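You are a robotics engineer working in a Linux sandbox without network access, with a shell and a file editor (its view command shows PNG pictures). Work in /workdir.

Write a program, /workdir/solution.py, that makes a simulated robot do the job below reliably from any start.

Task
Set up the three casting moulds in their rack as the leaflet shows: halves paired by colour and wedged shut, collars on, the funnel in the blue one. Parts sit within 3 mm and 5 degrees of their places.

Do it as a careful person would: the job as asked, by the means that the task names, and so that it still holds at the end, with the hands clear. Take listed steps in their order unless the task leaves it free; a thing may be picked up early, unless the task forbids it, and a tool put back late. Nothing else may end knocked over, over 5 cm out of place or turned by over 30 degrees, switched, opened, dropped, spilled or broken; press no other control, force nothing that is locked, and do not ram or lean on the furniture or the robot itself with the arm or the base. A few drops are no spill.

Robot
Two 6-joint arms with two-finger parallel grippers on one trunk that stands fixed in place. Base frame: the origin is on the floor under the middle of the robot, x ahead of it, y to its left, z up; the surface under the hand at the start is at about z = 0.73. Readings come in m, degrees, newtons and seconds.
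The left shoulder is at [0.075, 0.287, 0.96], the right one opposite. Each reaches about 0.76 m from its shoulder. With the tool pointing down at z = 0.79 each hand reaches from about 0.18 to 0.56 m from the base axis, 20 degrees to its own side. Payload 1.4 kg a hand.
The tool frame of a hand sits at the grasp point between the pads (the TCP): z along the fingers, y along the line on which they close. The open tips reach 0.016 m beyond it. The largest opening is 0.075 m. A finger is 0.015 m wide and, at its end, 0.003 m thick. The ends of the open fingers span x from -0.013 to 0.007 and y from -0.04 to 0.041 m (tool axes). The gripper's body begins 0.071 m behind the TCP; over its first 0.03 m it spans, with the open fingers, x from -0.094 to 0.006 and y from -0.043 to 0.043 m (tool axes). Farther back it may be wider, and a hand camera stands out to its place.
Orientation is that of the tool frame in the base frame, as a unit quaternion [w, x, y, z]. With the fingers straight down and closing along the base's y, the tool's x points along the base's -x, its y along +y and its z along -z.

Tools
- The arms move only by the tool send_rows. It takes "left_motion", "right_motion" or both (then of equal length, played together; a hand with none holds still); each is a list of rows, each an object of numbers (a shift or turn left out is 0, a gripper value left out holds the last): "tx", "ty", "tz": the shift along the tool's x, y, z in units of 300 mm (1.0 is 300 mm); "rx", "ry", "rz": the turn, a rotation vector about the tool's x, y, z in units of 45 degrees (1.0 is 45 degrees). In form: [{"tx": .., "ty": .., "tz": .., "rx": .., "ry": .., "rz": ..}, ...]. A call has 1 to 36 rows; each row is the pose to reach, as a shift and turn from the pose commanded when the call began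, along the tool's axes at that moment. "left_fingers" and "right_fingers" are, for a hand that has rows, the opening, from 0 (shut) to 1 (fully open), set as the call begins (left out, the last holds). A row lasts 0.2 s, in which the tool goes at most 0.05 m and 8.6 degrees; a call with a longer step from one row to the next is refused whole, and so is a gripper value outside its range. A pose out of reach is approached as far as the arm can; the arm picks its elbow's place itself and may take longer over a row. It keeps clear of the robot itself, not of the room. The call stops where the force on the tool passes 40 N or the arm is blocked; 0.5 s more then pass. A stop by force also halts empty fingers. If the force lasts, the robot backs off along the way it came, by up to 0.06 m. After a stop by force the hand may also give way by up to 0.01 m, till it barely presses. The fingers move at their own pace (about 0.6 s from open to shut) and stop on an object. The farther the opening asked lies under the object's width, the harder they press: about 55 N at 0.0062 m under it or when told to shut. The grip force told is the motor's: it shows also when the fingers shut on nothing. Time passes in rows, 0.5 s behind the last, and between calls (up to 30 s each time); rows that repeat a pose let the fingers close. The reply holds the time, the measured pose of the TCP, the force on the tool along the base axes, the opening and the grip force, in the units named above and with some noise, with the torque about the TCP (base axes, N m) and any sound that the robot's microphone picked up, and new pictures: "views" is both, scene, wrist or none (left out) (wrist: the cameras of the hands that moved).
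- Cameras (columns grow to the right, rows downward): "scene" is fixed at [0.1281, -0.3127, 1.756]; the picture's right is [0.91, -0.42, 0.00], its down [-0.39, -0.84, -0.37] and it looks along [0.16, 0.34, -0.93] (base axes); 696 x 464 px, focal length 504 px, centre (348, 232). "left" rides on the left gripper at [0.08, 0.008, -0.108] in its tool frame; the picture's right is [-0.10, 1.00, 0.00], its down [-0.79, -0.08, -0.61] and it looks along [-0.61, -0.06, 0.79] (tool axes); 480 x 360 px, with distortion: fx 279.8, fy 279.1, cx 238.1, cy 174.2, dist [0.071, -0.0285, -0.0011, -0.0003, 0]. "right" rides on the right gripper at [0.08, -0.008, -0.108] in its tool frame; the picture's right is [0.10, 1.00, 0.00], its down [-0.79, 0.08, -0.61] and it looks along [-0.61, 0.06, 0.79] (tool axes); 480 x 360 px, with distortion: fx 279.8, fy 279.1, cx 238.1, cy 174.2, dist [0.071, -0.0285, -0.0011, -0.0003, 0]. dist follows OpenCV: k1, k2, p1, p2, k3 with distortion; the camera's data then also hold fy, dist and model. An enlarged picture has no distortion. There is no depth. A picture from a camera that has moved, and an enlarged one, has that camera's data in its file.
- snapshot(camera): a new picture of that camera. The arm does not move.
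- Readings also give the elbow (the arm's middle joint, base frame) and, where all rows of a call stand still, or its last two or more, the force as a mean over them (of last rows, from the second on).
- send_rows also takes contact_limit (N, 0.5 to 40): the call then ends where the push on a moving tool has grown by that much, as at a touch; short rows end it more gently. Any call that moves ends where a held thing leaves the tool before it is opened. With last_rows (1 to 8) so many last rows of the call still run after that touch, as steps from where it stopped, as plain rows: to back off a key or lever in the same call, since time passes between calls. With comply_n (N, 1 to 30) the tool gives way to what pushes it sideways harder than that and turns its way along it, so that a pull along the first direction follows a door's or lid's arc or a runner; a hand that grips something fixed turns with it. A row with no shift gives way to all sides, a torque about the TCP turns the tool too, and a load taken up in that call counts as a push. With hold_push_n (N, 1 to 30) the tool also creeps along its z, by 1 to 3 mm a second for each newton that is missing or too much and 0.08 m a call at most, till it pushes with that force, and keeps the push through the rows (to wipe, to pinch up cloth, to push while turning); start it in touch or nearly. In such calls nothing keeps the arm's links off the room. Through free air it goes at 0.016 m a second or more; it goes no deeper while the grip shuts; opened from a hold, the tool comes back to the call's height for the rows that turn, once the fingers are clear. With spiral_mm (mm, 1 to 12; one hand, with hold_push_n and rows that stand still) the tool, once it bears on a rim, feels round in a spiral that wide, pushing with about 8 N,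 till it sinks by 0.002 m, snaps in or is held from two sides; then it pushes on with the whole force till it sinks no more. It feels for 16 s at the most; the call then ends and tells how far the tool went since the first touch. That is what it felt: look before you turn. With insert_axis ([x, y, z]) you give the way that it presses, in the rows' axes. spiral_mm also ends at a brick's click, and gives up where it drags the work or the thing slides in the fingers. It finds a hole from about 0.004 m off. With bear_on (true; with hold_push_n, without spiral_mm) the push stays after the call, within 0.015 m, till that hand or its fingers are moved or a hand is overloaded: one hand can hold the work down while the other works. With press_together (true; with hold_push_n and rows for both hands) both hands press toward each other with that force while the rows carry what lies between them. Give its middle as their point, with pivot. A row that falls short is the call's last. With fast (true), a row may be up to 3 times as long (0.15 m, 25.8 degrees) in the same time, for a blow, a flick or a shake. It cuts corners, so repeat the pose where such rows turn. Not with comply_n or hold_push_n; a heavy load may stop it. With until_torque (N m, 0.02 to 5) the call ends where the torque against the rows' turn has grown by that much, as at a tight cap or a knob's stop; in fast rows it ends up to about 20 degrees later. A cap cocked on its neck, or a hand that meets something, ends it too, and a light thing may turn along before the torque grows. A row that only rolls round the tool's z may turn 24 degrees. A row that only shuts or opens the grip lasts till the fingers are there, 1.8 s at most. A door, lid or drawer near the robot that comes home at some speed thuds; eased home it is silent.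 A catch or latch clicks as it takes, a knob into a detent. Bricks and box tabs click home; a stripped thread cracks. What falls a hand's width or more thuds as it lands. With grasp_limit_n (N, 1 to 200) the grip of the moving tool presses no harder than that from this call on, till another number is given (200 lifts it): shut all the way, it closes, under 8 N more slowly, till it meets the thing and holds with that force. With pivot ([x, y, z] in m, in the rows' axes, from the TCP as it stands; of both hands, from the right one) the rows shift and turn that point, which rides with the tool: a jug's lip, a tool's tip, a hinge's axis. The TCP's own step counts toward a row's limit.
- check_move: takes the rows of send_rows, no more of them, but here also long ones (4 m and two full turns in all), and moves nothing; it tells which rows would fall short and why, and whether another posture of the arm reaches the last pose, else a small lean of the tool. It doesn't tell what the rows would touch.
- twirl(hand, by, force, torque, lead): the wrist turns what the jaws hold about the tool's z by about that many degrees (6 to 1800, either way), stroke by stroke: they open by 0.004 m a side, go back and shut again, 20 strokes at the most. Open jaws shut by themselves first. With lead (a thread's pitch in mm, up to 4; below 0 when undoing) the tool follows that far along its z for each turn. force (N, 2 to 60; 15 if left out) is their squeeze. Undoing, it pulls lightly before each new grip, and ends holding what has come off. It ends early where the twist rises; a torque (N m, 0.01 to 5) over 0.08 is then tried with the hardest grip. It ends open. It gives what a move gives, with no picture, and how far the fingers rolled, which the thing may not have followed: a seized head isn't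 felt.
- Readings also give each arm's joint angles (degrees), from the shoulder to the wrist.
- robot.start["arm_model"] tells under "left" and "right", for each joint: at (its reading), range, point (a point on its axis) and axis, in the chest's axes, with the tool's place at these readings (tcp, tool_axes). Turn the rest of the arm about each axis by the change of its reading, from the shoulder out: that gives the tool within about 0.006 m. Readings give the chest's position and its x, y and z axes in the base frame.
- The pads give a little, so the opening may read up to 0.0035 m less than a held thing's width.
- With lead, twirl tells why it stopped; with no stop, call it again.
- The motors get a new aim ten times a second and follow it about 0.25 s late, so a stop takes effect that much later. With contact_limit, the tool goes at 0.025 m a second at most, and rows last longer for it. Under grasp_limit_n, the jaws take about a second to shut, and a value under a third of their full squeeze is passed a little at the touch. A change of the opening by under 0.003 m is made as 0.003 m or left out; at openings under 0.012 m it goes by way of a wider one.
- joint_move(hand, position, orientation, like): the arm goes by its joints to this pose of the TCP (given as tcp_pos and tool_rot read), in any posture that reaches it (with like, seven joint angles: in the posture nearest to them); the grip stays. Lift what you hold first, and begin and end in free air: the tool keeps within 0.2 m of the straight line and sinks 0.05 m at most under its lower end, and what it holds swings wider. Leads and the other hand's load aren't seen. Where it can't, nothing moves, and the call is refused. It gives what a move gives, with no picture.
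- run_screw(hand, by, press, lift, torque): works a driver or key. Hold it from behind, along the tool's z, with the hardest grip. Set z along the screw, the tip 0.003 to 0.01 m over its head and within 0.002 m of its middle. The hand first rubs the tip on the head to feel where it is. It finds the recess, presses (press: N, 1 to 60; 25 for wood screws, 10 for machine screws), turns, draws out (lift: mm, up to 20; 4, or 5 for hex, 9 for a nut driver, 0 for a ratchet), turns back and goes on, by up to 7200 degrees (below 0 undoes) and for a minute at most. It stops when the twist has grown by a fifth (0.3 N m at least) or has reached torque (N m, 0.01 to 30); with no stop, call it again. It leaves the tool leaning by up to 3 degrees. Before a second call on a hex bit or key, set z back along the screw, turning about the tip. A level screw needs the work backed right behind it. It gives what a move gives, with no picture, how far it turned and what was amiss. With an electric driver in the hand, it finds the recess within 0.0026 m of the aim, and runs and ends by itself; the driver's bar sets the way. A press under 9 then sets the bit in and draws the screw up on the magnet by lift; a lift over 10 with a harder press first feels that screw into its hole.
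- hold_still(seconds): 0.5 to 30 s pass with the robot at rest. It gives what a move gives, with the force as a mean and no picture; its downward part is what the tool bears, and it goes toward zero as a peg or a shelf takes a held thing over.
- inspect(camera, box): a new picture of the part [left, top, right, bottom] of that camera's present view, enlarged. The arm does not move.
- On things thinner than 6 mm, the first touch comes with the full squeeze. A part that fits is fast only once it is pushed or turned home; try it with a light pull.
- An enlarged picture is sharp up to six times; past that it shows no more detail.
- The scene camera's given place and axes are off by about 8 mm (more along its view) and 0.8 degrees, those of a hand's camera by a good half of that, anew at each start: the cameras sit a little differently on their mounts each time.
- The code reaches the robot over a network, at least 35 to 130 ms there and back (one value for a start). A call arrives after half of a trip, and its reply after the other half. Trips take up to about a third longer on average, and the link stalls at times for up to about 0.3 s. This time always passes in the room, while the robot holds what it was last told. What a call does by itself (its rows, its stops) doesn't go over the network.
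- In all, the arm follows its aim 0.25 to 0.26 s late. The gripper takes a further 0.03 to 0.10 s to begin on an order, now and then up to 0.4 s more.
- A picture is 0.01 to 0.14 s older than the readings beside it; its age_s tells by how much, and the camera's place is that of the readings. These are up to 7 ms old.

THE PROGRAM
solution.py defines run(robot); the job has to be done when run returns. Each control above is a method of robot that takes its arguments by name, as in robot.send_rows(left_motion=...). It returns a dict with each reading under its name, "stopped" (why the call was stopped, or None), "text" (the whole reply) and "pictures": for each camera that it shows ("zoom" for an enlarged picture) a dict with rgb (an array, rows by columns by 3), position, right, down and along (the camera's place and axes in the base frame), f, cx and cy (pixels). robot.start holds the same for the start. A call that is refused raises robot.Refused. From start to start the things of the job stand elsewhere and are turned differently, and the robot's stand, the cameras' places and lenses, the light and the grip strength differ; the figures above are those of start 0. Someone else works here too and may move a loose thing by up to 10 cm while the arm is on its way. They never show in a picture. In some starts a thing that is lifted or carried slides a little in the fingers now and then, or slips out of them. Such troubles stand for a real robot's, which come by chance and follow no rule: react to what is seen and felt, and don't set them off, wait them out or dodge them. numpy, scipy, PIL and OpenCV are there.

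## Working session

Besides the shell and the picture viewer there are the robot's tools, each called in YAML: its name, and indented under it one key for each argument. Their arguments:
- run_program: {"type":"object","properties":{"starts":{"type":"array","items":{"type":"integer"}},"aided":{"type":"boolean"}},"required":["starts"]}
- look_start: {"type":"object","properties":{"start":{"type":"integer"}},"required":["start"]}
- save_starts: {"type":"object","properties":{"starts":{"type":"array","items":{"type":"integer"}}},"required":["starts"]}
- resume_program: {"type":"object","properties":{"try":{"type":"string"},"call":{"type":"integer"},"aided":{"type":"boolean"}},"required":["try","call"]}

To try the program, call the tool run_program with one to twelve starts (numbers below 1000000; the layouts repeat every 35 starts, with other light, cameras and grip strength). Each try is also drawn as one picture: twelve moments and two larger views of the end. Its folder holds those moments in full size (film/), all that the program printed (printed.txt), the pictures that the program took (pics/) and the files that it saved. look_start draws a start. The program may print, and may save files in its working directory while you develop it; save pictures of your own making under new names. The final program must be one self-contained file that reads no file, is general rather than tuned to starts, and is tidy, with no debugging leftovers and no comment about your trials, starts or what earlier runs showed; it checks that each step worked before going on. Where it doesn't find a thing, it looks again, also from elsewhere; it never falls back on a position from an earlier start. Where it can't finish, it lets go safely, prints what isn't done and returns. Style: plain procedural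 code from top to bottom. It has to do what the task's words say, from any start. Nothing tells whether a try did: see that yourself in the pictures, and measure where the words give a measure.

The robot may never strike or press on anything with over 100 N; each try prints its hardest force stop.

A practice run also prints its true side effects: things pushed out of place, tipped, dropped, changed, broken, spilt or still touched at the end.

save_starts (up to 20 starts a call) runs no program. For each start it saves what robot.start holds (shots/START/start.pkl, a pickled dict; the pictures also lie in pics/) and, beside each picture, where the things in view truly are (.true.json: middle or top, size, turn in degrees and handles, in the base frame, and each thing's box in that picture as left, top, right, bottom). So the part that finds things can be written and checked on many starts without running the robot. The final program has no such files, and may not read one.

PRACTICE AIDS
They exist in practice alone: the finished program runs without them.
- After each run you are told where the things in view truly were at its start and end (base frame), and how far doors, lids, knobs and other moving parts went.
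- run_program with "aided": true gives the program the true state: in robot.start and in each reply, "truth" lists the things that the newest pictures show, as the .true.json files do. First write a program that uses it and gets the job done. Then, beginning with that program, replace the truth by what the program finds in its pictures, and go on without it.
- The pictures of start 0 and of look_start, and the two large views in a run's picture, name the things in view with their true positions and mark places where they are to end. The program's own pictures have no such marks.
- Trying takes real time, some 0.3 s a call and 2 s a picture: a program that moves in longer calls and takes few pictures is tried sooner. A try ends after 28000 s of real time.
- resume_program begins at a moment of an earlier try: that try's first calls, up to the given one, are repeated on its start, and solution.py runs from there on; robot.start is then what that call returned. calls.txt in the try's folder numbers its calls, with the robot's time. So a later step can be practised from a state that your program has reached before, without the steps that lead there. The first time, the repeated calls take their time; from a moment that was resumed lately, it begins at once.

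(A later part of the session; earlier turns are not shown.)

View /workdir/tmp/a.png

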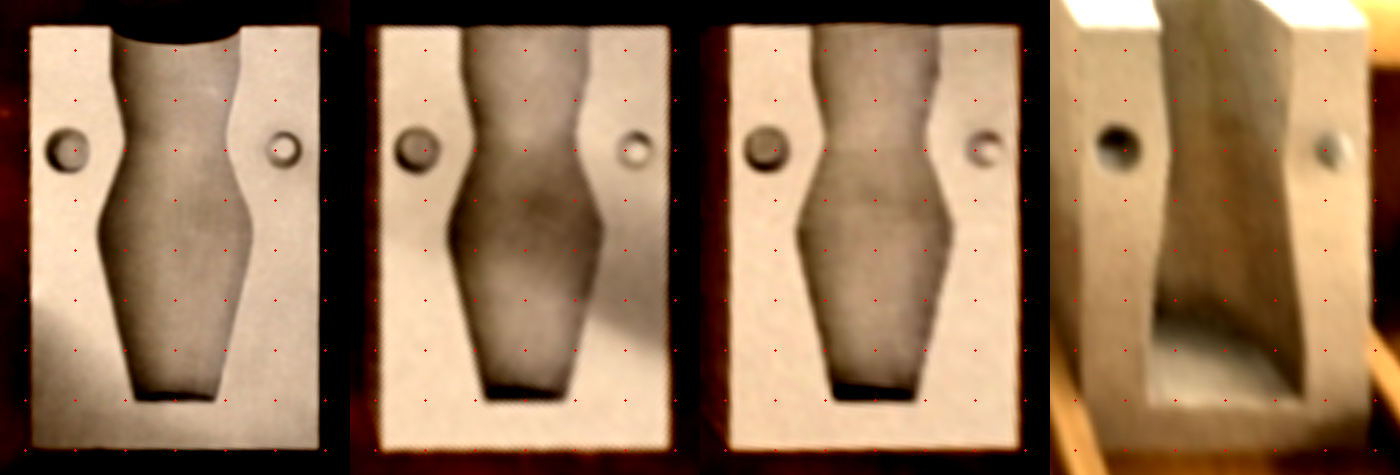

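```bash
cd /workdir && ls && wc -l src/*.py && cat build.sh && cat tmp/ed.py && cat src/p1_frames.py src/p2_*.py
```

```text
__pycache__
build.sh
dev
pics
res.sh
runs
shots
solution.py
src
start0
tmp
   143 src/p1_frames.py
   221 src/p2_shapes.py
   235 src/p3_vision.py
   266 src/p4_motion.py
   486 src/p5_seeing.py
   333 src/p6_planning.py
   500 src/p7_handling.py
  2184 total
#!/bin/bash
# usage: build.sh [dev script]; without one, builds the clean program
cd /workdir
if [ -z "$1" ]; then cat src/p*.py | grep -v '# dbg$' > solution.py; else cat src/p*.py dev/hooks.py "$@" > solution.py; fi
python -m py_compile solution.py
def sub(f,a,b,n=1):
    f='/workdir/src/'+{'1':'p1_frames','2':'p2_shapes','3':'p3_vision','4':'p4_motion','5':'p5_seeing','6':'p6_planning','7':'p7_handling'}[str(f)]+'.py'
    s=open(f).read();assert s.count(a)>=1,(f,a);open(f,'w').write(s.replace(a,b) if n==0 else s.replace(a,b,n))
def fn(f,name,new):
    """replace the top-level function name"""
    import re
    f='/workdir/src/'+{'1':'p1_frames','2':'p2_shapes','3':'p3_vision','4':'p4_motion','5':'p5_seeing','6':'p6_planning','7':'p7_handling'}[str(f)]+'.py'
    s=open(f).read();i=s.index('\ndef '+name+'(')+1;m=re.search(r'\n\n\n(?=\S)',s[i:]);j=i+m.start() if m else len(s.rstrip('\n'))
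    open(f,'w').write(s[:i]+new.strip('\n')+s[j:] if new else s[:i]+s[j:].lstrip('\n'))
"""Set up the three casting moulds in their rack, in the order of the leaflet.

Lengths are in metres and angles in degrees.  A pose is a 4 x 4 matrix in the base frame.
The bench frame lies on the board under the middle of the rack, x towards its back wall.
"""
import heapq
from functools import lru_cache
from types import SimpleNamespace

import cv2
import numpy as np
from scipy.spatial import ConvexHull
from scipy.spatial.transform import Rotation

S = SimpleNamespace()


# ---------------------------------------------------------------- frames

def turn(axis, degrees):
    angle = np.radians(np.asarray(degrees, float))
    i, j = {"x": (1, 2), "y": (2, 0), "z": (0, 1)}[axis]
    pose = np.broadcast_to(np.eye(4), angle.shape + (4, 4)).copy()
    pose[..., i, i] = pose[..., j, j] = np.cos(angle)
    pose[..., j, i], pose[..., i, j] = np.sin(angle), -np.sin(angle)
    return pose


def shift(x=0.0, y=0.0, z=0.0):
    offset = np.stack(np.broadcast_arrays(x, y, z), -1)
    pose = np.broadcast_to(np.eye(4), offset.shape[:-1] + (4, 4)).copy()
    pose[..., :3, 3] = offset
    return pose


def inverse(pose):
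    result = pose.copy()
    result[..., :3, :3] = np.swapaxes(pose[..., :3, :3], -1, -2)
    result[..., :3, 3:] = -result[..., :3, :3] @ pose[..., :3, 3:]
    return result


def transform(pose, points):
    return np.asarray(points) @ np.swapaxes(pose[..., :3, :3], -1, -2) + pose[..., None, :3, 3]


def place_of(pose, point):
    return pose[..., :3, :3] @ np.asarray(point, float) + pose[..., :3, 3]


def from_vector(vector):
    """The pose for a rotation vector in radians followed by a shift."""
    pose = shift(*vector[3:])
    pose[:3, :3] = Rotation.from_rotvec(vector[:3]).as_matrix()
    return pose


def to_vector(pose):
    return np.concatenate([Rotation.from_matrix(pose[..., :3, :3]).as_rotvec(), pose[..., :3, 3]], -1)


def nudged(pose, point, change):
    """A pose turned about one of its points and shifted, both along the base axes."""
    pivot = place_of(pose, point)
    return shift(*pivot) @ from_vector(change) @ shift(*-pivot) @ pose


def change_between(before, after, point):
    return np.r_[to_vector(after @ inverse(before))[:3], place_of(after, point) - place_of(before, point)]


def length(vectors):
    return np.sqrt((vectors * vectors).sum(-1))


def unit(vectors):
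    return vectors / (length(vectors)[..., None] + 1e-12)


def heading(pose):
    return np.degrees(np.arctan2(pose[1, 0] - pose[0, 1], pose[0, 0] + pose[1, 1]))


def ramp(value, zero, one):
    return np.clip((value - zero) / (one - zero), 0, 1)


# ---------------------------------------------------------------- arms

SIDE = {"left": 1, "right": -1}
OTHER = {"left": "right", "right": "left"}
JOINT_LOW = np.array([-148.0, -88, 2, -88, 2, -118])
JOINT_HIGH = np.array([173.0, 118, 175, 88, 178, 118])
PARKED = np.array([-55.0, -25, 105, 75, 90, 0])
OVERVIEW = np.array([25.0, -15, 105, 80, 90, 25])
DOWN = turn("y", 180)
OPEN = 0.075


def link_poses(hand, q):
    """Poses of the upper arm, the forearm, the wrist link and the tool at joint angles q."""
    side, q = SIDE[hand], np.moveaxis(np.asarray(q, float), -1, 0)
    upper = shift(0.06, 0.3 * side, 0.96) @ turn("z", -side * q[0]) @ shift(0.02) @ turn("y", q[1])
    fore = upper @ shift(z=0.264) @ turn("y", q[2] - 90)
    wrist = fore @ shift(0.245, 0, 0.06) @ turn("y", q[3])
    flange = wrist @ shift(0.074) @ turn("z", side * (q[4] - 90)) @ turn("x", -side * q[5])
    return upper, fore, wrist, flange @ shift(0.1663, 0, -0.044) @ turn("y", 90)


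def tool_at(hand, q):
    return link_poses(hand, q)[3]


def joints_for(hand, tool):
    """Joint angles that give a tool pose; they hold NaN where it is out of reach."""
    side = SIDE[hand]
    wrist = place_of(tool, (-0.044, 0, -0.1663)) - (0.06, 0.3 * side, 0.96)
    swing = np.arctan2(wrist[..., 1], wrist[..., 0])
    local = turn("z", -np.degrees(swing)) @ tool
    yaw = np.arcsin(np.clip(local[..., 1, 2], -1, 1))
    pitch = np.arctan2(-local[..., 2, 2], local[..., 0, 2]) % (2 * np.pi)
    pitch = np.where(pitch > 1.5 * np.pi, pitch - 2 * np.pi, pitch)
    rest = turn("z", -np.degrees(yaw)) @ turn("y", -np.degrees(pitch)) @ local
    roll = np.arctan2(rest[..., 2, 1], rest[..., 1, 1])
    out = np.hypot(wrist[..., 0], wrist[..., 1]) - 0.02 - 0.074 * np.cos(pitch)
    up = wrist[..., 2] + 0.074 * np.sin(pitch)
    upper, fore = 0.264, np.hypot(0.245, 0.06)
    cosine = (out ** 2 + up ** 2 - upper ** 2 - fore ** 2) / (2 * upper * fore)
    bend = np.arccos(np.where(abs(cosine) < 0.995, cosine, np.nan))
    shoulder = np.arctan2(out, up) - np.arctan2(fore * np.sin(bend), upper + fore * np.cos(bend))
    elbow = bend + np.arctan2(0.06, 0.245)
    angles = [-side * swing, shoulder, elbow, pitch - shoulder - elbow + np.pi / 2, side * yaw + np.pi / 2, -side * roll]
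    return np.degrees(np.stack(angles, -1))


def joint_room(q):
    """Degrees left to the nearest joint stop; negative where there is no such posture."""
    return np.nan_to_num(np.minimum(q - JOINT_LOW, JOINT_HIGH - q).min(-1), nan=-99.0)


def camera_mount(hand):
    side = SIDE[hand]
    return shift(0.08, 0.008 * side, -0.1085) @ turn("z", 90 + 5.57 * side) @ turn("x", -37.7)


# ---------------------------------------------------------------- shapes
# A shape has points on its edges, to be matched with pictures, and convex solids, which hide
# things and must not be hit.  An edge point is a row: place, direction, the normals of the
# faces on its left and right, their colours, and whether it shows in outline only.

PLAIN, WHITE, STRIPE, BLUE, GREEN, YELLOW, BROWN, RED, WOOD, DARK = range(10)
COLOUR_NAMES = {BLUE: "blue", GREEN: "green", YELLOW: "yellow"}
SLOTS = {BLUE: 0.1, GREEN: 0.0, YELLOW: -0.1}
BOARD = (-0.209, 0.121, -0.42, 0.42)
COUNTS = {"half": 6, "wedge": 3, "collar": 3, "funnel": 1}
TABLE_Z, FLOOR_Z, RIB_Z, MOULD_Z = -0.012, 0.020, 0.032, 0.105
BACK_X, JOINT_X, FRONT_X, HOLDER_X = 0.0345, 0.0065, -0.0215, -0.1593
RING = (-0.119, -0.365, 0.0)


def edge(start, end, left, right, colours, step, outline=False):
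    start, end = np.asarray(start, float), np.asarray(end, float)
    count = max(1, int(length(end - start) / step))
    points = start + np.outer((np.arange(count) + 1) / (count + 1), end - start)
    return np.c_[points, np.tile(np.r_[unit(end - start), left, right, colours, outline], (count, 1))]


def moved_edges(pose, edges):
    vectors = edges[:, :12].reshape(-1, 4, 3) @ pose[:3, :3].T
    vectors[:, 0] += pose[:3, 3]
    return np.c_[vectors.reshape(-1, 12), edges[:, 12:]]


def profile_sides(profile):
    """Start, end, outward normal and previous normal of each side of an anticlockwise x-z profile."""
    corners = np.array([(x, 0.0, z) for x, z in profile])
    ends = np.roll(corners, -1, 0)
    normals = unit(np.cross((0, 1, 0), ends - corners))
    return zip(corners, ends, normals, np.roll(normals, 1, 0))


def prism_edges(profile, near, far, colour, step):
    y, both, edges = np.array([0.0, 1, 0]), (colour, colour), []
    for start, end, normal, previous in profile_sides(profile):
        edges += [edge(start + near * y, start + far * y, normal, previous, both, step),
                  edge(start + near * y, end + near * y, -y, normal, both, step),
                  edge(end + far * y, start + far * y, y, normal, both, step)]
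    return np.vstack(edges)


def lathe_edges(profile, colour):
    rings, lines = [], []
    for start, end, normal, previous in profile_sides(profile):
        if normal @ previous < 0.9:
            rings.append(np.r_[start, 0, 1, 0, normal, previous, colour, colour, 0])
        if normal[0] > 0.3:
            left, right = turn("z", (-5, 5))[:, :3, :3] @ normal
            lines.append(edge(start, end, left, right, (colour, colour), 0.003, True))
    return np.vstack([moved_edges(pose, np.vstack(rings + lines)) for pose in turn("z", np.arange(0, 360, 10))])


def patch_edges(pose, half_x, half_y, colours, step=0.004):
    corners = [(-half_x, -half_y, 0), (half_x, -half_y, 0), (half_x, half_y, 0), (-half_x, half_y, 0)]
    sides = [edge(corners[i - 1], corners[i], (0, 0, 1), (0, 0, 1), colours, step) for i in range(4)]
    return moved_edges(pose, np.vstack(sides))


def solid(corners):
    corners = np.array(corners, float)
    middle = (corners.min(0) + corners.max(0)) / 2
    planes = np.unique(ConvexHull(corners).equations.round(7) + 0.0, axis=0)
    return SimpleNamespace(corners=corners, planes=planes, middle=middle, radius=length(corners - middle).max())


def moved_solid(pose, body):
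    return SimpleNamespace(corners=transform(pose, body.corners), planes=body.planes @ inverse(pose),
                           middle=place_of(pose, body.middle), radius=body.radius)


def rectangle(x0, x1, z0, z1):
    return [(x0, z0), (x1, z0), (x1, z1), (x0, z1)]


def prism(profile, near, far):
    return solid([(x, y, z) for x, z in profile for y in (near, far)])


def lathe(profile):
    return solid([(r * np.cos(a), r * np.sin(a), z) for r, z in profile for a in np.arange(12) * np.pi / 6])


def shape(edges, solids, rests=(), twins=(), axial=False):
    """rests are the turns in which it lies on a level surface, twins the moves after which it looks
    nearly the same; axial shapes are round about z."""
    corners = np.vstack([body.corners for body in solids])
    middle = (corners.min(0) + corners.max(0)) / 2
    rests = [rest @ shift(*-middle) for rest in rests]
    rests = [shift(z=-transform(rest, corners)[:, 2].min()) @ rest for rest in rests]
    return SimpleNamespace(edges=np.vstack(edges), solids=solids, corners=corners, middle=middle, rests=rests,
                           twins=[np.eye(4), *twins], axial=axial)


def half_shape():
    """A mould half stands on its origin with its cavity towards x."""
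    profile = rectangle(-0.014, 0.014, 0, 0.085)
    block = prism_edges(profile, -0.029, 0.029, WHITE, 0.004)
    block = block[length(block[:, :3] - (0.014, 0, 0.085)) > 0.0145]
    rim = np.array([[0.013, 0, 0.085, 0, 1, 0, -1, 0, 0.1, 0, 0, 1, WHITE, WHITE, 0]])
    notch = [moved_edges(shift(0.014) @ turn("z", angle), rim) for angle in range(105, 256, 15)]
    top = patch_edges(shift(-0.009, 0, 0.085), 0.004, 0.027, (STRIPE, PLAIN))
    back = patch_edges(shift(-0.014, 0, 0.076) @ turn("y", -90), 0.007, 0.027, (STRIPE, PLAIN))
    rests = [*turn("y", (0, 90, -90)), *turn("x", (90, -90))]
    twins = [shift(z=0.0425) @ turn(axis, 180) @ shift(z=-0.0425) for axis in "xyz"]
    return shape([block, top, back] + notch, [prism(profile, -0.029, 0.029)], rests, twins)


def wedge_shape():
    """A wedge stands on its thin end, its flat face through the origin and towards x."""
    profile = [(-0.007, 0), (0, 0), (0, 0.07), (-0.018, 0.07)]
    rests = [*turn("y", (0, -81, 90, -55, 55)), *turn("x", (90, -90))]
    bisector = shift(-0.00625, 0, 0.035) @ turn("y", -4.465)
    twin = bisector @ turn("z", 180) @ inverse(bisector)
    return shape([prism_edges(profile, -0.02, 0.02, BROWN, 0.003)], [prism(profile, -0.02, 0.02)], rests, [twin])


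def collar_shape():
    profile = [(0.0075, 0), (0.0118, 0), (0.0118, 0.008), (0.0195, 0.008), (0.0195, 0.026), (0.012, 0.026)]
    edges = lathe_edges(profile, WHITE)
    edges = edges[np.hypot(edges[:, 0], edges[:, 1]) > 0.01]
    return shape([edges], [lathe(profile[1:3]), lathe(profile[3:5])], turn("y", (0, 90, 180)), axial=True)


def funnel_shape():
    profile = [(0.004, 0), (0.0067, 0), (0.0067, 0.02), (0.016, 0.02), (0.016, 0.023), (0.0075, 0.023),
               (0.028, 0.048), (0.028, 0.06), (0.025, 0.06), (0.025, 0.049), (0.004, 0.024)]
    edges = lathe_edges(profile, RED)
    inner = (edges[:, 2] > 0.0235) & (edges[:, 2] < 0.055) & (edges[:, 14] == 0) & (np.hypot(edges[:, 0], edges[:, 1]) < 0.027)
    solids = [lathe(profile[1:3]), lathe(profile[3:5]), lathe(profile[5:8])]
    return shape([edges[~inner]], solids, turn("y", (0, 66, 180)), axial=True)


def bench_shape():
    """The rack on its board, with the rails that hold the wedges and the ring that holds the funnel."""
    front = [(-0.056, FLOOR_Z), (-0.0295, FLOOR_Z), (-0.0355, 0.062), (-0.056, 0.062)]
    trough = [(-0.056, 0), (0.056, 0), (0.056, 0.07), (BACK_X, 0.07), (BACK_X, FLOOR_Z)] + front[1:]
    board = rectangle(*BOARD[:2], TABLE_Z, 0)
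    edges = [prism_edges(trough, -0.155, 0.155, WOOD, 0.008), prism_edges(board, *BOARD[2:], WOOD, 0.02)]
    solids = [prism(part, -0.155, 0.155) for part in
              (rectangle(-0.056, 0.056, 0, FLOOR_Z), rectangle(BACK_X, 0.056, FLOOR_Z, 0.07), front)]
    for colour, y in SLOTS.items():
        edges += [patch_edges(shift(-0.047, y, 0.062), 0.007, 0.025, (colour, PLAIN)),
                  patch_edges(shift(-0.056, y, 0.0415) @ turn("y", -90), 0.0105, 0.025, (colour, PLAIN))]
        for near in (y + 0.0305, y - 0.0375):
            ribs = prism_edges(rectangle(-0.025, 0.034, FLOOR_Z, RIB_Z), near, near + 0.007, PLAIN, 0.007)
            edges.append(ribs[(ribs[:, 2] > RIB_Z - 1e-4) & (abs(ribs[:, 3]) > 0.9)])
    for x in (-0.171, -0.153):
        rail = rectangle(x, x + 0.0054, 0, 0.024)
        edges.append(prism_edges(rail, -0.11, 0.11, PLAIN, 0.02))
        solids.append(prism(rail, -0.11, 0.11))
    segment = solid([(r * np.cos(a), r * np.sin(a), z) for r in (0.01, 0.02) for a in np.radians((0, 30, 60)) for z in (0, 0.021)])
    ring = [moved_solid(shift(*RING) @ pose, segment) for pose in turn("z", np.arange(0, 360, 60))]
    return shape(edges, solids + ring + [prism(board, *BOARD[2:])])


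def leaflet_shape():
    """The leaflet leans back from its lower edge, which lies on the origin."""
    sheet = patch_edges(turn("y", -60) @ shift(0.15), 0.15, 0.21, (WHITE, PLAIN), 0.008)
    return shape([sheet], [prism([(-0.002, 0), (0.19, 0), (0.155, 0.265), (0.15, 0.265)], -0.21, 0.21)])


# Sections of a finger: z in the tool frame, the x of its two edges, and its thickness.
FINGER = np.array([(0.0153, 0.0018, 0.006, 0.0022), (0.0103, -0.0077, 0.0064, 0.003), (0.0008, -0.0157, 0.0071, 0.0042),
                   (-0.0092, -0.0225, 0.0079, 0.005), (-0.0212, -0.0301, 0.0089, 0.0073), (-0.0322, -0.0372, 0.0097, 0.0113),
                   (-0.0412, -0.058, 0.0104, 0.0141), (-0.06, -0.095, 0.012, 0.026)])


def finger_outline():
    """The open fingers as the hand's own camera sees them."""
    edges, facing = [], (0.6, 0, -0.8)
    for side in (1, -1):
        inner = [(back, side * OPEN / 2, z) for z, back, _, _ in FINGER[5::-1]]
        outer = [(front, side * (OPEN / 2 + thick), z) for z, _, front, thick in FINGER[:7]]
        line = np.array(inner + outer)[::side]
        edges += [edge(a, b, facing, facing, (DARK, PLAIN), length(b - a) / 4.5) for a, b in zip(line, line[1:])]
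    edges = np.vstack(edges)
    return SimpleNamespace(edges=edges, solids=[], corners=edges[:, :3], middle=np.zeros(3))


def hand_solids(opening):
    """What hides the view from a hand's camera, in the tool frame."""
    solids = [prism(rectangle(-0.095, 0.01, -0.1, -0.067), -0.07, 0.07)]
    for side in (1, -1):
        for sections in (FINGER[:5], FINGER[4:]):
            solids.append(solid([(x + np.sign(x) * 0.001, side * (opening / 2 + y), z + 0.001) for z, back, front, thick in sections
                                 for x in (back - 0.002, front) for y in (-0.0005, thick + 0.001)]))
    return solids


def hand_balls(opening):
    """Balls (x, y, z, radius) in the tool frame that fill the fingers, the gripper and its camera."""
    balls = []
    for z in (0.0145, 0.009, 0.002, -0.006, -0.015, -0.026, -0.039, -0.053):
        back, front, thick = (np.interp(-z, -FINGER[:, 0], FINGER[:, i]) for i in (1, 2, 3))
        radius = max(thick / 2, 0.0015)
        for x in np.linspace(back + radius - 0.002, front - radius, 2 + int((front - back) / (0.008 + thick))):
            balls += [(x, side * (opening / 2 + radius), z, radius) for side in (1, -1)]
    wide = max(0.03, opening / 2 + 0.012)
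    balls += [(x, y, -0.077, 0.018) for x in (-0.083, -0.043, -0.003) for y in (-wide, 0, wide)]
    balls += [(-0.05, 0, z, 0.044) for z in (-0.11, -0.14, -0.17)]
    balls += [(x, 0, -0.125, 0.018) for x in (0.005, 0.03, 0.055)]
    balls += [(0.09 + x, y, -0.119 + z, 0.012) for x, z in ((0.012, 0), (-0.012, 0), (0, 0.012), (0, -0.012)) for y in (-0.014, 0.014)]
    return np.array(balls)


SHAPES = {"half": half_shape(), "wedge": wedge_shape(), "collar": collar_shape(), "funnel": funnel_shape(),
          "bench": bench_shape(), "leaflet": leaflet_shape()}
FORE_BALLS = np.array([(0, 0, 0, 0.055)] + [(x, 0, 0.06, 0.045) for x in (0.06, 0.12, 0.18, 0.245)])
WRIST_BALLS = np.array([(0.04, 0, 0, 0.045), (0.074, 0, 0.03, 0.04)])
TRUNK = [prism(rectangle(-0.09, 0.163, 0.6, 0.865), -0.433, 0.433), prism(rectangle(-0.09, 0.15, 0.865, 0.893), -0.42, 0.42),
         prism(rectangle(-0.09, -0.02, 0.893, 1.9), -0.04, 0.04)]
TRUNK += [moved_solid(shift(0.065, y), lathe([(0.06, 0.893), (0.06, 1.01)])) for y in (-0.3, 0.3)]
TABLE = prism(rectangle(-0.6, 0.6, -0.1, TABLE_Z), -0.9, 0.9)
LOOSE_ZONE = prism(rectangle(-0.22, 0.25, -0.1, 0.085), -0.5, 0.5)
LEAFLET_ZONE = prism([(0.12, -0.1), (0.5, -0.1), (0.5, 0.26), (0.25, 0.26), (0.12, 0.02)], -0.45, 0.45)
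```

```bash
cd /workdir && cat src/p3_*.py
```

```text
# ---------------------------------------------------------------- pictures

NO_FIT = SimpleNamespace(score=0.0, support=0.0, weakest=0.0, tint=0.0, share=0.0, count=0)


def colour_maps(rgb):
    """How well each pixel fits each colour, from 0 to 1."""
    red, green, blue = np.moveaxis(np.log(rgb + 8), -1, 0)
    a, b, value = red - green, blue - green, rgb.max(-1)
    maps = np.zeros((10,) + value.shape, np.float32)
    strong = ramp(-b - a, 0.4, 0.7)
    maps[BLUE] = ramp(b, 0.25, 0.45)
    maps[GREEN] = strong * ramp(a, 0.12, 0.02)
    maps[YELLOW] = strong - maps[GREEN]
    maps[STRIPE] = maps[BLUE] + strong
    reddish = ramp(a + 0.6 * b, 0.14, 0.24)
    maps[RED] = reddish * np.maximum(ramp(a, 0.7, 0.9), ramp(a + 1.6 * b, 0.1, 0.25))
    maps[BROWN] = reddish * ramp(a, 1.15, 0.95)
    neutral = ramp(np.hypot(a - 0.03, b + 0.04), 0.3, 0.14)
    maps[WHITE] = neutral * ramp(value, 30, 70)
    maps[DARK] = neutral * ramp(value, 100, 50)
    maps[WOOD] = ramp(a - b, 0.15, 0.35) * (1 - strong) * (1 - reddish)
    return maps


def make_view(picture, camera, blockers=()):
    smooth = cv2.GaussianBlur(picture["rgb"].astype(np.float32), (0, 0), 0.7)
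    return SimpleNamespace(camera=camera, blockers=list(blockers), smooth=smooth, colours=colour_maps(smooth),
                           focal=np.array([picture["f"], picture.get("fy", picture["f"])]),
                           centre=np.array([picture["cx"], picture["cy"]]) - 0.5,
                           dist=np.array(picture.get("dist", np.zeros(5)), float),
                           size=np.array(smooth.shape[1::-1]), features=None)


def project(view, points):
    local = (points - view.camera[..., None, :3, 3]) @ view.camera[..., :3, :3]
    depth = np.maximum(local[..., 2], 1e-3)
    x, y = local[..., 0] / depth, local[..., 1] / depth
    k1, k2, p1, p2, _ = view.dist
    r = np.minimum(x * x + y * y, 1.3)
    gain = 1 + k1 * r + k2 * r * r
    bent = [x * gain + 2 * p1 * x * y + p2 * (r + 2 * x * x), y * gain + p1 * (r + 2 * y * y) + 2 * p2 * x * y]
    return np.stack(bent, -1) * view.focal + view.centre, depth


def in_frame(view, pixels, border=4):
    return ((pixels > border) & (pixels < view.size - 1 - border)).all(-1)


def point_on_level(view, pixel, z):
    """Where the ray through a pixel comes down to the height z."""
    flat = (np.asarray(pixel, float) - view.centre) / view.focal
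    flat = cv2.undistortPoints(flat.reshape(1, 1, 2), np.eye(3), view.dist).ravel()
    ray = view.camera[:3, :3] @ np.r_[flat, 1]
    return view.camera[:3, 3] + ray * (z - view.camera[2, 3]) / min(ray[2], -0.05)


def hidden(solids, points, eye):
    if not solids:
        return np.zeros(len(points), bool)
    planes = np.vstack([body.planes for body in solids])
    firsts = np.cumsum([0] + [len(body.planes) for body in solids[:-1]])
    outside = points @ planes[:, :3].T + planes[:, 3] + 0.0004
    rate = (eye - points) @ planes[:, :3].T + 1e-12
    enter = np.maximum.reduceat(np.where(rate < 0, -outside / rate, 0), firsts, 1)
    leave = np.minimum.reduceat(np.where(rate > 0, -outside / rate, 1), firsts, 1)
    return (np.maximum(enter, 0) < np.minimum(leave, 1)).any(1)


def in_the_way(view, solids, form, pose):
    """Those solids that lie near the line of sight to a shape."""
    eye, middle = view.camera[:3, 3], place_of(pose, form.middle)
    size, sight = length(form.corners - form.middle).max(), middle - eye
    near = []
    for body in solids:
        part = np.clip((body.middle - eye) @ sight / (sight @ sight), 0, 1)
        if length(eye + part * sight - body.middle) < body.radius + size:
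            near.append(body)
    return near


def edges_in_view(view, form, pose, blockers):
    """The edge points of a shape that show: places, pixels, left normals and the colours on both sides."""
    eye = place_of(inverse(pose), view.camera[:3, 3])
    edges = form.edges
    sight = unit(eye - edges[:, :3])
    left, right = (edges[:, 6:9] * sight).sum(1), (edges[:, 9:12] * sight).sum(1)
    clear = (np.maximum(left, right) > 0.12) & (np.minimum(abs(left), abs(right)) > 0.06)
    shows = np.where(edges[:, 14] > 0, left * right < 0, clear)
    if len(form.solids) > 1:
        shows[shows] = ~hidden(form.solids, edges[shows, :3], eye)
    edges, faces = edges[shows], np.c_[left, right][shows] > 0
    points = transform(pose, edges[:, :3])
    pixels = project(view, points)[0]
    keep = in_frame(view, pixels)
    keep[keep] = ~hidden(blockers, points[keep], view.camera[:3, 3])
    edges, faces, points, pixels = edges[keep], faces[keep], points[keep], pixels[keep]
    along = unit(project(view, points + edges[:, 3:6] @ pose[:3, :3].T * 1e-4)[0] - pixels)
    colours = edges[:, 12:14].astype(int)
    own = faces & (colours != PLAIN)
    signs = np.where(own, 1.0, -0.5) * (np.where(own, colours, colours[:, ::-1]) != PLAIN)
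    return SimpleNamespace(points=points, pixels=pixels, normals=along[:, ::-1] * (1, -1), share=len(points) / max(1, shows.sum()),
                           colours=np.where(own, colours, colours[:, ::-1]), signs=signs)


def colour_at(view, colours, pixels):
    spots = np.clip(np.rint(pixels).astype(int), 0, view.size - 1)
    return view.colours[colours, spots[..., 1], spots[..., 0]]


def match_edges(view, seen, reach):
    """For each edge point, the offset along its normal to the likeliest edge, and that edge's strength."""
    offsets = np.arange(-reach - 2, reach + 3)
    lines = seen.pixels[:, None] + offsets[:, None] * seen.normals[:, None]
    along = seen.normals[:, None, ::-1] * (1, -1)
    profile = sum(cv2.remap(view.smooth, (lines + step * along).astype(np.float32), None, cv2.INTER_LINEAR,
                            borderMode=cv2.BORDER_REPLICATE) for step in (-1.5, 0, 1.5)) / 3
    slope = length(profile[:, 2:] - profile[:, :-2]) / 2
    before, peak, after = slope[:, :-2], slope[:, 1:-1], slope[:, 2:]
    strength = ramp(peak / (profile[:, 2:-2].mean(-1) + 40), 0.012, 0.07) * ((peak >= before) & (peak > after))
    fitting = (colour_at(view, seen.colours[:, :1], lines[:, 4:]) * seen.signs[:, :1]
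               + colour_at(view, seen.colours[:, 1:], lines[:, :-4]) * seen.signs[:, 1:])
    merit = np.sqrt(strength) * (1.1 + fitting) * np.exp(-0.7 * (offsets[2:-2] / reach) ** 2)
    best = np.arange(len(merit)), merit.argmax(1)
    fine = 0.5 * (before[best] - after[best]) / np.minimum(before[best] - 2 * peak[best] + after[best], -1e-6)
    return offsets[2:-2][best[1]] + np.clip(fine, -1, 1), strength[best]


def belief(angles, shifts, frame=np.eye(4)):
    """Information matrix for a pose that is known to within these degrees and metres along a frame's axes."""
    axes = np.kron(np.eye(2), frame[:3, :3])
    return axes @ np.diag(1 / np.r_[np.radians(angles), shifts] ** 2) @ axes.T


def fit_shape(view, form, pose, prior, blockers=(), reaches=(8, 5, 3, 2, 2), expected=None):
    """Moves a shape until its edges lie on those of the picture; prior ties it to the expected pose."""
    expected = pose if expected is None else expected
    blockers = in_the_way(view, view.blockers + list(blockers), form, pose)
    for reach in reaches:
        seen = edges_in_view(view, form, pose, blockers)
        if len(seen.points) < 12:
            return NO_FIT
        offsets, strength = match_edges(view, seen, reach)
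        middle = place_of(pose, form.middle)
        local = transform(inverse(view.camera), seen.points)
        scaled = seen.normals * view.focal / local[:, 2:]
        slope = np.c_[scaled, -(scaled * local[:, :2]).sum(1) / local[:, 2]] @ view.camera[:3, :3].T
        jacobian = np.c_[np.cross(seen.points - middle, slope), slope]
        drift = change_between(expected, pose, form.middle)
        step, noise = np.zeros(6), max(1.0, reach / 2)
        for spread in (1.0, 0.5, 0.3, 0.3, 0.3):
            weight = np.sqrt(strength) / (1 + ((offsets - jacobian @ step) / (spread * reach)) ** 2) ** 2 / noise ** 2
            information = (jacobian.T * weight) @ jacobian
            step = np.linalg.solve(information + prior, (jacobian.T * weight) @ offsets - prior @ drift)
        pose = nudged(pose, form.middle, step)
    backing = np.sqrt(strength) * np.exp(-((offsets - jacobian @ step) / 0.9) ** 2)
    facing = (seen.normals @ turn("z", np.arange(0, 180, 15))[:, :2, 0].T) ** 4
    support, weakest = backing.mean(), (backing @ facing / (facing.sum(0) + 0.5)).min()
    sides = seen.pixels[:, None] + seen.normals[:, None] * np.array([[2.0], [-2.0]])
    own = seen.signs > 0
    tints = [colour_at(view, colour, sides[own & (seen.colours == colour)]).mean() for colour in np.unique(seen.colours[own])
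             if (own & (seen.colours == colour)).sum() > 5]
    tint = np.mean(tints) if tints else 0.0
    return SimpleNamespace(pose=pose, score=support * min(1.0, 0.25 + tint), support=support, weakest=weakest, tint=tint,
                           share=seen.share, count=len(seen.points), information=information, seen=seen)


def evidence(fit):
    """Ranks rival fits: of two equally good ones, the one that explains more edges wins."""
    return (fit.score - 0.4) * fit.count if fit.count else -99.0


def feature_maps(view):
    """The colour maps followed by maps of edges in eight directions, all widened for a coarse search."""
    if view.features is None:
        light = view.smooth.mean(-1) + 40
        dx, dy = (cv2.Sobel(view.smooth, -1, i, 1 - i, scale=0.125) for i in (1, 0))
        xx, xy, yy = (dx * dx).sum(-1), (dx * dy).sum(-1), (dy * dy).sum(-1)
        strength = ramp(np.sqrt(xx + yy) / light, 0.02, 0.09)
        direction = np.arctan2(2 * xy, xx - yy)
        edges = [cv2.dilate((strength * ramp(np.cos(direction - k * np.pi / 4), 0.3, 0.85)).astype(np.float32), np.ones((2, 2)), anchor=(0, 0))
                 for k in range(8)]
        view.features = np.stack([cv2.copyMakeBorder(cv2.GaussianBlur(layer, (0, 0), 1.2), *[64] * 4, cv2.BORDER_CONSTANT)
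                                  for layer in list(view.colours) + edges])
    return view.features


def slide_shape(view, form, poses, reach, blockers=(), stride=3, least_share=0.2):
    """Slides each pose over the picture by up to reach pixels; gives merits and poses, the best first."""
    features = feature_maps(view)
    _, rows, columns = features.shape
    steps = np.arange(-(min(reach, 57) // stride), min(reach, 57) // stride + 1) * stride
    slides = np.stack(np.meshgrid(steps, steps), -1).reshape(-1, 2).astype(int)
    blockers, found = in_the_way(view, view.blockers + list(blockers), form, poses[0]), []
    for pose in poses:
        seen = edges_in_view(view, form, pose, blockers)
        if len(seen.points) < 15 or seen.share < least_share:
            continue
        some = np.linspace(0, len(seen.points) - 1, min(len(seen.points), len(form.edges) // 6 + 20)).astype(int)
        pixels, normals = seen.pixels[some], seen.normals[some]
        direction = np.rint(np.arctan2(normals[:, 1], normals[:, 0]) * 8 / np.pi).astype(int) % 8
        layers = np.r_[10 + direction, seen.colours[some].T.ravel()]
        signs = seen.signs[some].T.ravel()
        weights = np.r_[np.ones(len(some)), 0.5 * signs] / (len(some) + 0.5 * signs[signs > 0].sum() + 6)
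        spots = np.rint(np.r_[pixels, pixels + 2.5 * normals, pixels - 2.5 * normals]).astype(int) + 64
        index = (layers * rows + spots[:, 1]) * columns + spots[:, 0]
        merits = weights @ features.ravel()[index[:, None] + slides @ (1, columns)]
        depth = project(view, seen.points)[1].mean()
        move = view.camera[:3, :2] @ (slides[merits.argmax()] / view.focal * depth)
        found.append((merits.max(), shift(*move) @ pose))
    return sorted(found, key=lambda item: -item[0])


def blobs(mask, smallest):
    """Middle and area of each patch of a mask, the largest first."""
    count, _, stats, middles = cv2.connectedComponentsWithStats(mask.astype(np.uint8))
    return sorted([(middles[i], stats[i, 4]) for i in range(1, count) if stats[i, 4] >= smallest], key=lambda item: -item[1])


def outline_mask(view, solids, grow):
    mask = np.zeros(view.size[::-1], np.uint8)
    for body in solids:
        pixels, depth = project(view, body.corners)
        if (depth > 0.01).sum() > 2:
            cv2.fillConvexPoly(mask, cv2.convexHull(np.clip(pixels[depth > 0.01], -3000, 3000).astype(np.int32)), 1)
    return cv2.dilate(mask, np.ones((2 * grow + 1, 2 * grow + 1))) > 0


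def find_shape(view, form, poses, reach, prior, blockers=(), tries=3, expected=None):
    """The best fit that comes of sliding these poses over the picture."""
    starts = slide_shape(view, form, poses, reach, blockers)[:tries]
    fits = [fit_shape(view, form, pose, prior, blockers, expected=expected) for _, pose in starts]
    return max(fits, key=evidence, default=NO_FIT)
```

```bash
cd /workdir && cat src/p4_*.py
```

```text
# ---------------------------------------------------------------- moving the arms
# Plans are made in true joint angles.  They differ from the readings by an error that is
# learnt from the pictures, and the readings trail the aim by the joints' friction.

FRICTION = np.array([0.2, 0.6, 0.3, 0.2, 0.3, 0.3])
PLAY = np.array([0.16, 0.04, 0.03, 0.04, 0.03, 0.05])
STIFFNESS = np.array([100.0, 100, 100, 100, 100, 100])
WEIGHTS = {"half": 1.7, "wedge": 0.2, "collar": 0.3, "funnel": 0.2}


class Trouble(Exception):
    """A step did not go as planned."""


def sag(q):
    """How far the links bend down at the joints, which grows with the lever of the gripper's weight."""
    slopes = np.radians(np.cumsum(q[..., 1:4], -1))
    wrist = 0.14 * np.sin(slopes[..., 2])
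    elbow = wrist + 0.25 * np.sin(slopes[..., 1] - 0.24)
    shoulder = elbow + 0.264 * np.sin(slopes[..., 0])
    return np.stack([0 * wrist, 1.5 * (shoulder - 0.3), 1.5 * (elbow - 0.25), 2.5 * wrist, 0 * wrist, 0 * wrist], -1)


def joints_now(hand):
    return S.read[hand] + sag(S.read[hand]) + S.play[hand] + S.offset[hand]


def tool_now(hand):
    return tool_at(hand, joints_now(hand))


def held_by(hand):
    return S.held if S.held and S.held.hand == hand else None


def as_read(hand, q):
    return q - sag(q) - S.offset[hand]


def take_readings(reply):
    S.reply = reply  # dbg
    for hand in SIDE:
        w, x, y, z = reply[hand + "_tool_rot"]
        tool = shift(*reply[hand + "_tcp_pos"])
        tool[:3, :3] = Rotation.from_quat([x, y, z, w]).as_matrix()
        q = joints_for(hand, tool)
        q = q if np.isfinite(q).all() else np.delete(np.array(reply[hand + "_joint angles"], float), 2)
        S.play[hand] = np.clip(S.play.get(hand, 0) + S.read.get(hand, q) - q, -PLAY, PLAY)
        S.read[hand] = q
        S.opening[hand] = reply[hand + "_opening"]
    if S.held:
        S.held.pose = tool_now(S.held.hand) @ S.held.grip


def send(hand, aims, step=0.04, **options):
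    """Leads the arm through these joint aims in rows no longer than step; a stop on the way is a Trouble."""
    path, previous = [], S.aim[hand]
    for aim in aims:
        tools = tool_at(hand, np.linspace(previous, aim, 25))
        moves = to_vector(inverse(tools[:-1]) @ tools[1:])
        count = max(24 * length(moves[:, 3:]).max() / step, 24 * np.degrees(length(moves[:, :3]).max()) / min(8.0, 400 * step),
                    abs(aim - previous)[1:3].max() / max(200 * step, 1.5))
        path += list(np.linspace(previous, aim, int(count) + 2)[1:])
        previous = aim
    while path:
        part, path = np.array(path[:36]), path[36:]
        moves = to_vector(inverse(tool_at(hand, S.aim[hand])) @ tool_at(hand, part))
        rows = [dict(zip(("rx", "ry", "rz", "tx", "ty", "tz"), map(float, move / np.repeat((np.pi / 4, 0.3), 3)))) for move in moves]
        try:
            reply = S.robot.send_rows(**{hand + "_motion": rows}, **options)
        except S.robot.Refused as refusal:
            raise Trouble(f"the {hand} arm refused a move ({refusal})") from refusal
        take_readings(reply)
        S.aim[hand] = part[-1]
        if reply["stopped"] or "out of reach" in reply["text"]:
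            S.aim, S.aim_known = dict(S.read), dict.fromkeys(SIDE, False)
            raise Trouble(f"the {hand} arm stopped short ({reply['stopped'] or 'out of reach'})")


def wind_up(hand, q, force):
    """How far the aim must lead the soft joints for the tool to exert a force."""
    levers = (tool_at(hand, q[..., None, :] + 0.01 * np.eye(6)) - tool_at(hand, q)[..., None, :, :])[..., :3, 3] / np.radians(0.01)
    return np.degrees(levers @ force / STIFFNESS)


def aim_for(hand, q, coming_from, force=(0, 0, 0)):
    """The aim that brings the joints to rest at q, against their friction and the load, pushing with a force."""
    weight = WEIGHTS[S.held.kind] if held_by(hand) else 0.0
    lead = wind_up(hand, q, np.add(force, (0, 0, weight)))
    return as_read(hand, q) + lead + S.trim[hand] + (FRICTION + PLAY) * np.clip((q - coming_from) / 0.15, -1, 1)


def glide(hand, tool, step=0.02, force=(0, 0, 0)):
    """Moves the tool along a straight line, pushing with a force."""
    start = tool_now(hand)
    move = to_vector(inverse(start) @ tool)
    parts = np.linspace(0, 1, 2 + int(length(move[3:]) / 0.018))
    path = joints_for(hand, np.array([start @ from_vector(move * part) for part in parts]))
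    if joint_room(as_read(hand, path[1:])).min() < 0:
        raise Trouble(f"the {hand} arm cannot follow a straight line here")
    send(hand, aim_for(hand, path[1:], path[:-1], force), step)
    _note("glide", hand, tool)  # dbg


def expect_at(hand, tool):
    """It is a Trouble if the tool has been held up on a way that should have been free; it may sag, though."""
    error = (tool_now(hand) - tool)[:3, 3]
    if length(error * (1, 1, 1 if error[2] > 0 else 0.3)) > 0.008:
        raise Trouble(f"the {hand} hand met something on its way")


def come_to_rest(hand):
    """Waits until the arm has stopped swinging."""
    for _ in range(4):
        before = tool_now(hand)
        send(hand, [S.aim[hand]])
        if length((tool_now(hand) - before)[:3, 3]) < 0.0007:
            return


def relax(hand):
    """Takes the tension out of the joints without moving them."""
    send(hand, [S.read[hand]], 0.008)


def set_fingers(hand, opening, **options):
    send(hand, [S.aim[hand]] * 4, **{hand + "_fingers": float(np.clip(opening / OPEN, 0, 1))}, **options)


# ---------------------------------------------------------------- keeping clear

def solids_of(things):
    return [moved_solid(thing.pose, body) for thing in things for body in SHAPES[thing.kind].solids]


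def surroundings(*but):
    return solids_of([thing for thing in [S.bench, S.leaflet] + S.parts if thing and not any(thing is x for x in but)])


def obstacles(*but):
    zones = [moved_solid(S.bench.pose, zone) for zone in ([TABLE] if S.leaflet else [TABLE, LEAFLET_ZONE])]
    return TRUNK + zones + surroundings(*but)


def ball_gaps(centres, radii, solids, enough=0.03):
    """For each set of balls, its distance from the nearest solid, counted up to enough."""
    flat, sizes = centres.reshape(-1, 3), np.broadcast_to(radii, centres.shape[:-1]).ravel()
    gaps = np.full(len(flat), enough)
    low, high = flat.T - sizes - enough, flat.T + sizes + enough
    for body in solids:
        least, most = body.corners.min(0), body.corners.max(0)
        near = np.flatnonzero((low[2] < most[2]) & (low[1] < most[1]) & (high[1] > least[1]))
        near = near[(low[0, near] < most[0]) & (high[0, near] > least[0]) & (high[2, near] > least[2])]
        beyond = (flat[near] @ body.planes[:, :3].T + body.planes[:, 3]).max(1, initial=-1.0) - sizes[near]
        gaps[near] = np.minimum(gaps[near], beyond)
    return gaps.reshape(centres.shape[:-1]).min(-1)


@lru_cache(None)
def outer_points(kind):
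    """Points on and between the corners of a part, to stand for it among obstacles."""
    corners = SHAPES[kind].corners[::1 if len(SHAPES[kind].corners) < 10 else 5]
    pairs = np.triu_indices(len(corners))
    return np.unique(((corners[pairs[0]] + corners[pairs[1]]) / 2).round(3), axis=0)


def arm_gaps(hand, q, opening, solids, load=None):
    """The room left round the arm at each posture; load holds the points of a carried part in the tool frame."""
    _, fore, wrist, tool = link_poses(hand, q)
    balls = hand_balls(opening)
    if load is not None:
        balls = np.vstack([balls, np.c_[load, np.zeros(len(load))]])
    groups = ((tool, balls), (wrist, WRIST_BALLS), (fore, FORE_BALLS))
    centres = np.concatenate([transform(pose, group[:, :3]) for pose, group in groups], -2)
    return ball_gaps(centres, np.concatenate([group[:, 3] for _, group in groups]), solids)


def joint_distance(a, b):
    return length((a - b) * (1, 1, 1, 0.6, 0.6, 0.3))


def leg_is_clear(hand, a, b, opening, solids, load):
    """Whether the arm keeps its distance from a to b; near the ends it may be as close as it is there."""
    path = np.linspace(a, b, 3 + int(joint_distance(a, b) / 2))
    tips = tool_at(hand, path)[:, :3, 3]
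    for group, enough in (([moved_solid(S.bench.pose, LOOSE_ZONE)], 0.01), (solids, 0.02)):
        gaps = arm_gaps(hand, path, opening, group, load)
        wanted = np.minimum(gaps[0] + 0.2 * length(tips - tips[0]), gaps[-1] + 0.2 * length(tips - tips[-1]))
        if (gaps < np.minimum(wanted, enough) - 0.002).any():
            return False
    return True


def find_route(hand, start, goal, opening, solids, load):
    """The shortest chain of postures that leads to the goal clear of everything, or None."""
    if leg_is_clear(hand, start, goal, opening, solids, load):
        return [goal]
    ends = tool_at(hand, np.array([start, goal]))
    raised = joints_for(hand, shift(z=np.array([0.03, 0.06, 0.1, 0.15]))[:, None] @ ends).reshape(-1, 6)
    between = start + S.random.rand(80, 1).round(1) * (goal - start) + S.random.randn(80, 6) * (10, 12, 12, 10, 8, 15) - (0, 12, 0, 0, 0, 0)
    drawn_in = [end + (OVERVIEW - end) * (0, 1, 1, 1, 1, 0) * part for end in (start, goal) for part in (0.15, 0.3, 0.6, 1)]
    ways = np.vstack([raised, drawn_in, between, OVERVIEW])
    ways = ways[joint_room(as_read(hand, ways)) > 2]
    nodes = np.vstack([start, goal, ways[arm_gaps(hand, ways, opening, solids, load) > 0.02]])
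    queue, done = [(0.0, 0.0, [0])], set()
    while queue:
        _, cost, chain = heapq.heappop(queue)
        last = chain[-1]
        if last in done or (last and not leg_is_clear(hand, nodes[chain[-2]], nodes[last], opening, solids, load)):
            continue
        if last == 1:
            return list(nodes[chain[1:]])
        done.add(last)
        for i in set(range(len(nodes))) - done:
            so_far = cost + joint_distance(nodes[last], nodes[i]) + 3
            heapq.heappush(queue, (so_far + 1.3 * joint_distance(nodes[i], nodes[1]), so_far, chain + [i]))
    return None


def regain_aim(hand):
    """After a stop the commanded pose is known only roughly; a move to an absolute pose settles it."""
    tool = tool_at(hand, S.aim[hand])
    x, y, z, w = Rotation.from_matrix(tool[:3, :3]).as_quat().tolist()
    try:
        take_readings(S.robot.joint_move(hand=hand, position=tool[:3, 3].tolist(), orientation=[w, x, y, z],
                                         like=np.insert(S.aim[hand], 2, 0).tolist()))
    except S.robot.Refused:
        return
    S.aim_known[hand] = True


def back_away(hand, distance):
    """Draws the hand back along its fingers, or else upwards, as far as the arm allows."""
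    tool = tool_now(hand)
    for end in [way for part in (1, 0.5) for way in (tool @ shift(z=-distance * part), shift(z=distance * part) @ tool)]:
        q = joints_for(hand, end)
        if joint_room(as_read(hand, q)) > 1 and arm_gaps(hand, q, S.opening[hand], TRUNK) > 0:
            return glide(hand, end)


def travel(hand, goal, opening=None):
    """Brings an arm to a posture through free air, after the other arm has made way."""
    if goal is not PARKED and joint_distance(joints_now(OTHER[hand]), PARKED) > 15:
        travel(OTHER[hand], PARKED)
    held, width = held_by(hand), max(S.opening[hand], opening or 0)
    load = transform(held.grip, outer_points(held.kind)) if held else None
    for attempt in range(3):
        start = joints_now(hand)
        route = find_route(hand, start, goal, width, obstacles(held), load)
        if route:
            break
        if arm_gaps(hand, start, width, obstacles(held) + [moved_solid(S.bench.pose, LOOSE_ZONE)], load) < 0.015:
            back_away(hand, 0.04)
    else:
        raise Trouble(f"no clear way for the {hand} arm")
    S.trim[hand] *= 0.5
    before = ([start] + route)[-2]
    last_aim = aim_for(hand, goal, before)
    corners = [as_read(hand, q) for q in route[:-1] for _ in range(2)]
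    near_goal = last_aim + (before - goal) * min(0.3, 2 / (joint_distance(before, goal) + 1e-6))
    fingers = {hand + "_fingers": min(1.0, opening / OPEN)} if opening is not None else {}
    send(hand, corners + [near_goal, last_aim, last_aim], 0.03 if held else 0.045, **fingers)
    if not S.aim_known[hand]:
        regain_aim(hand)
```

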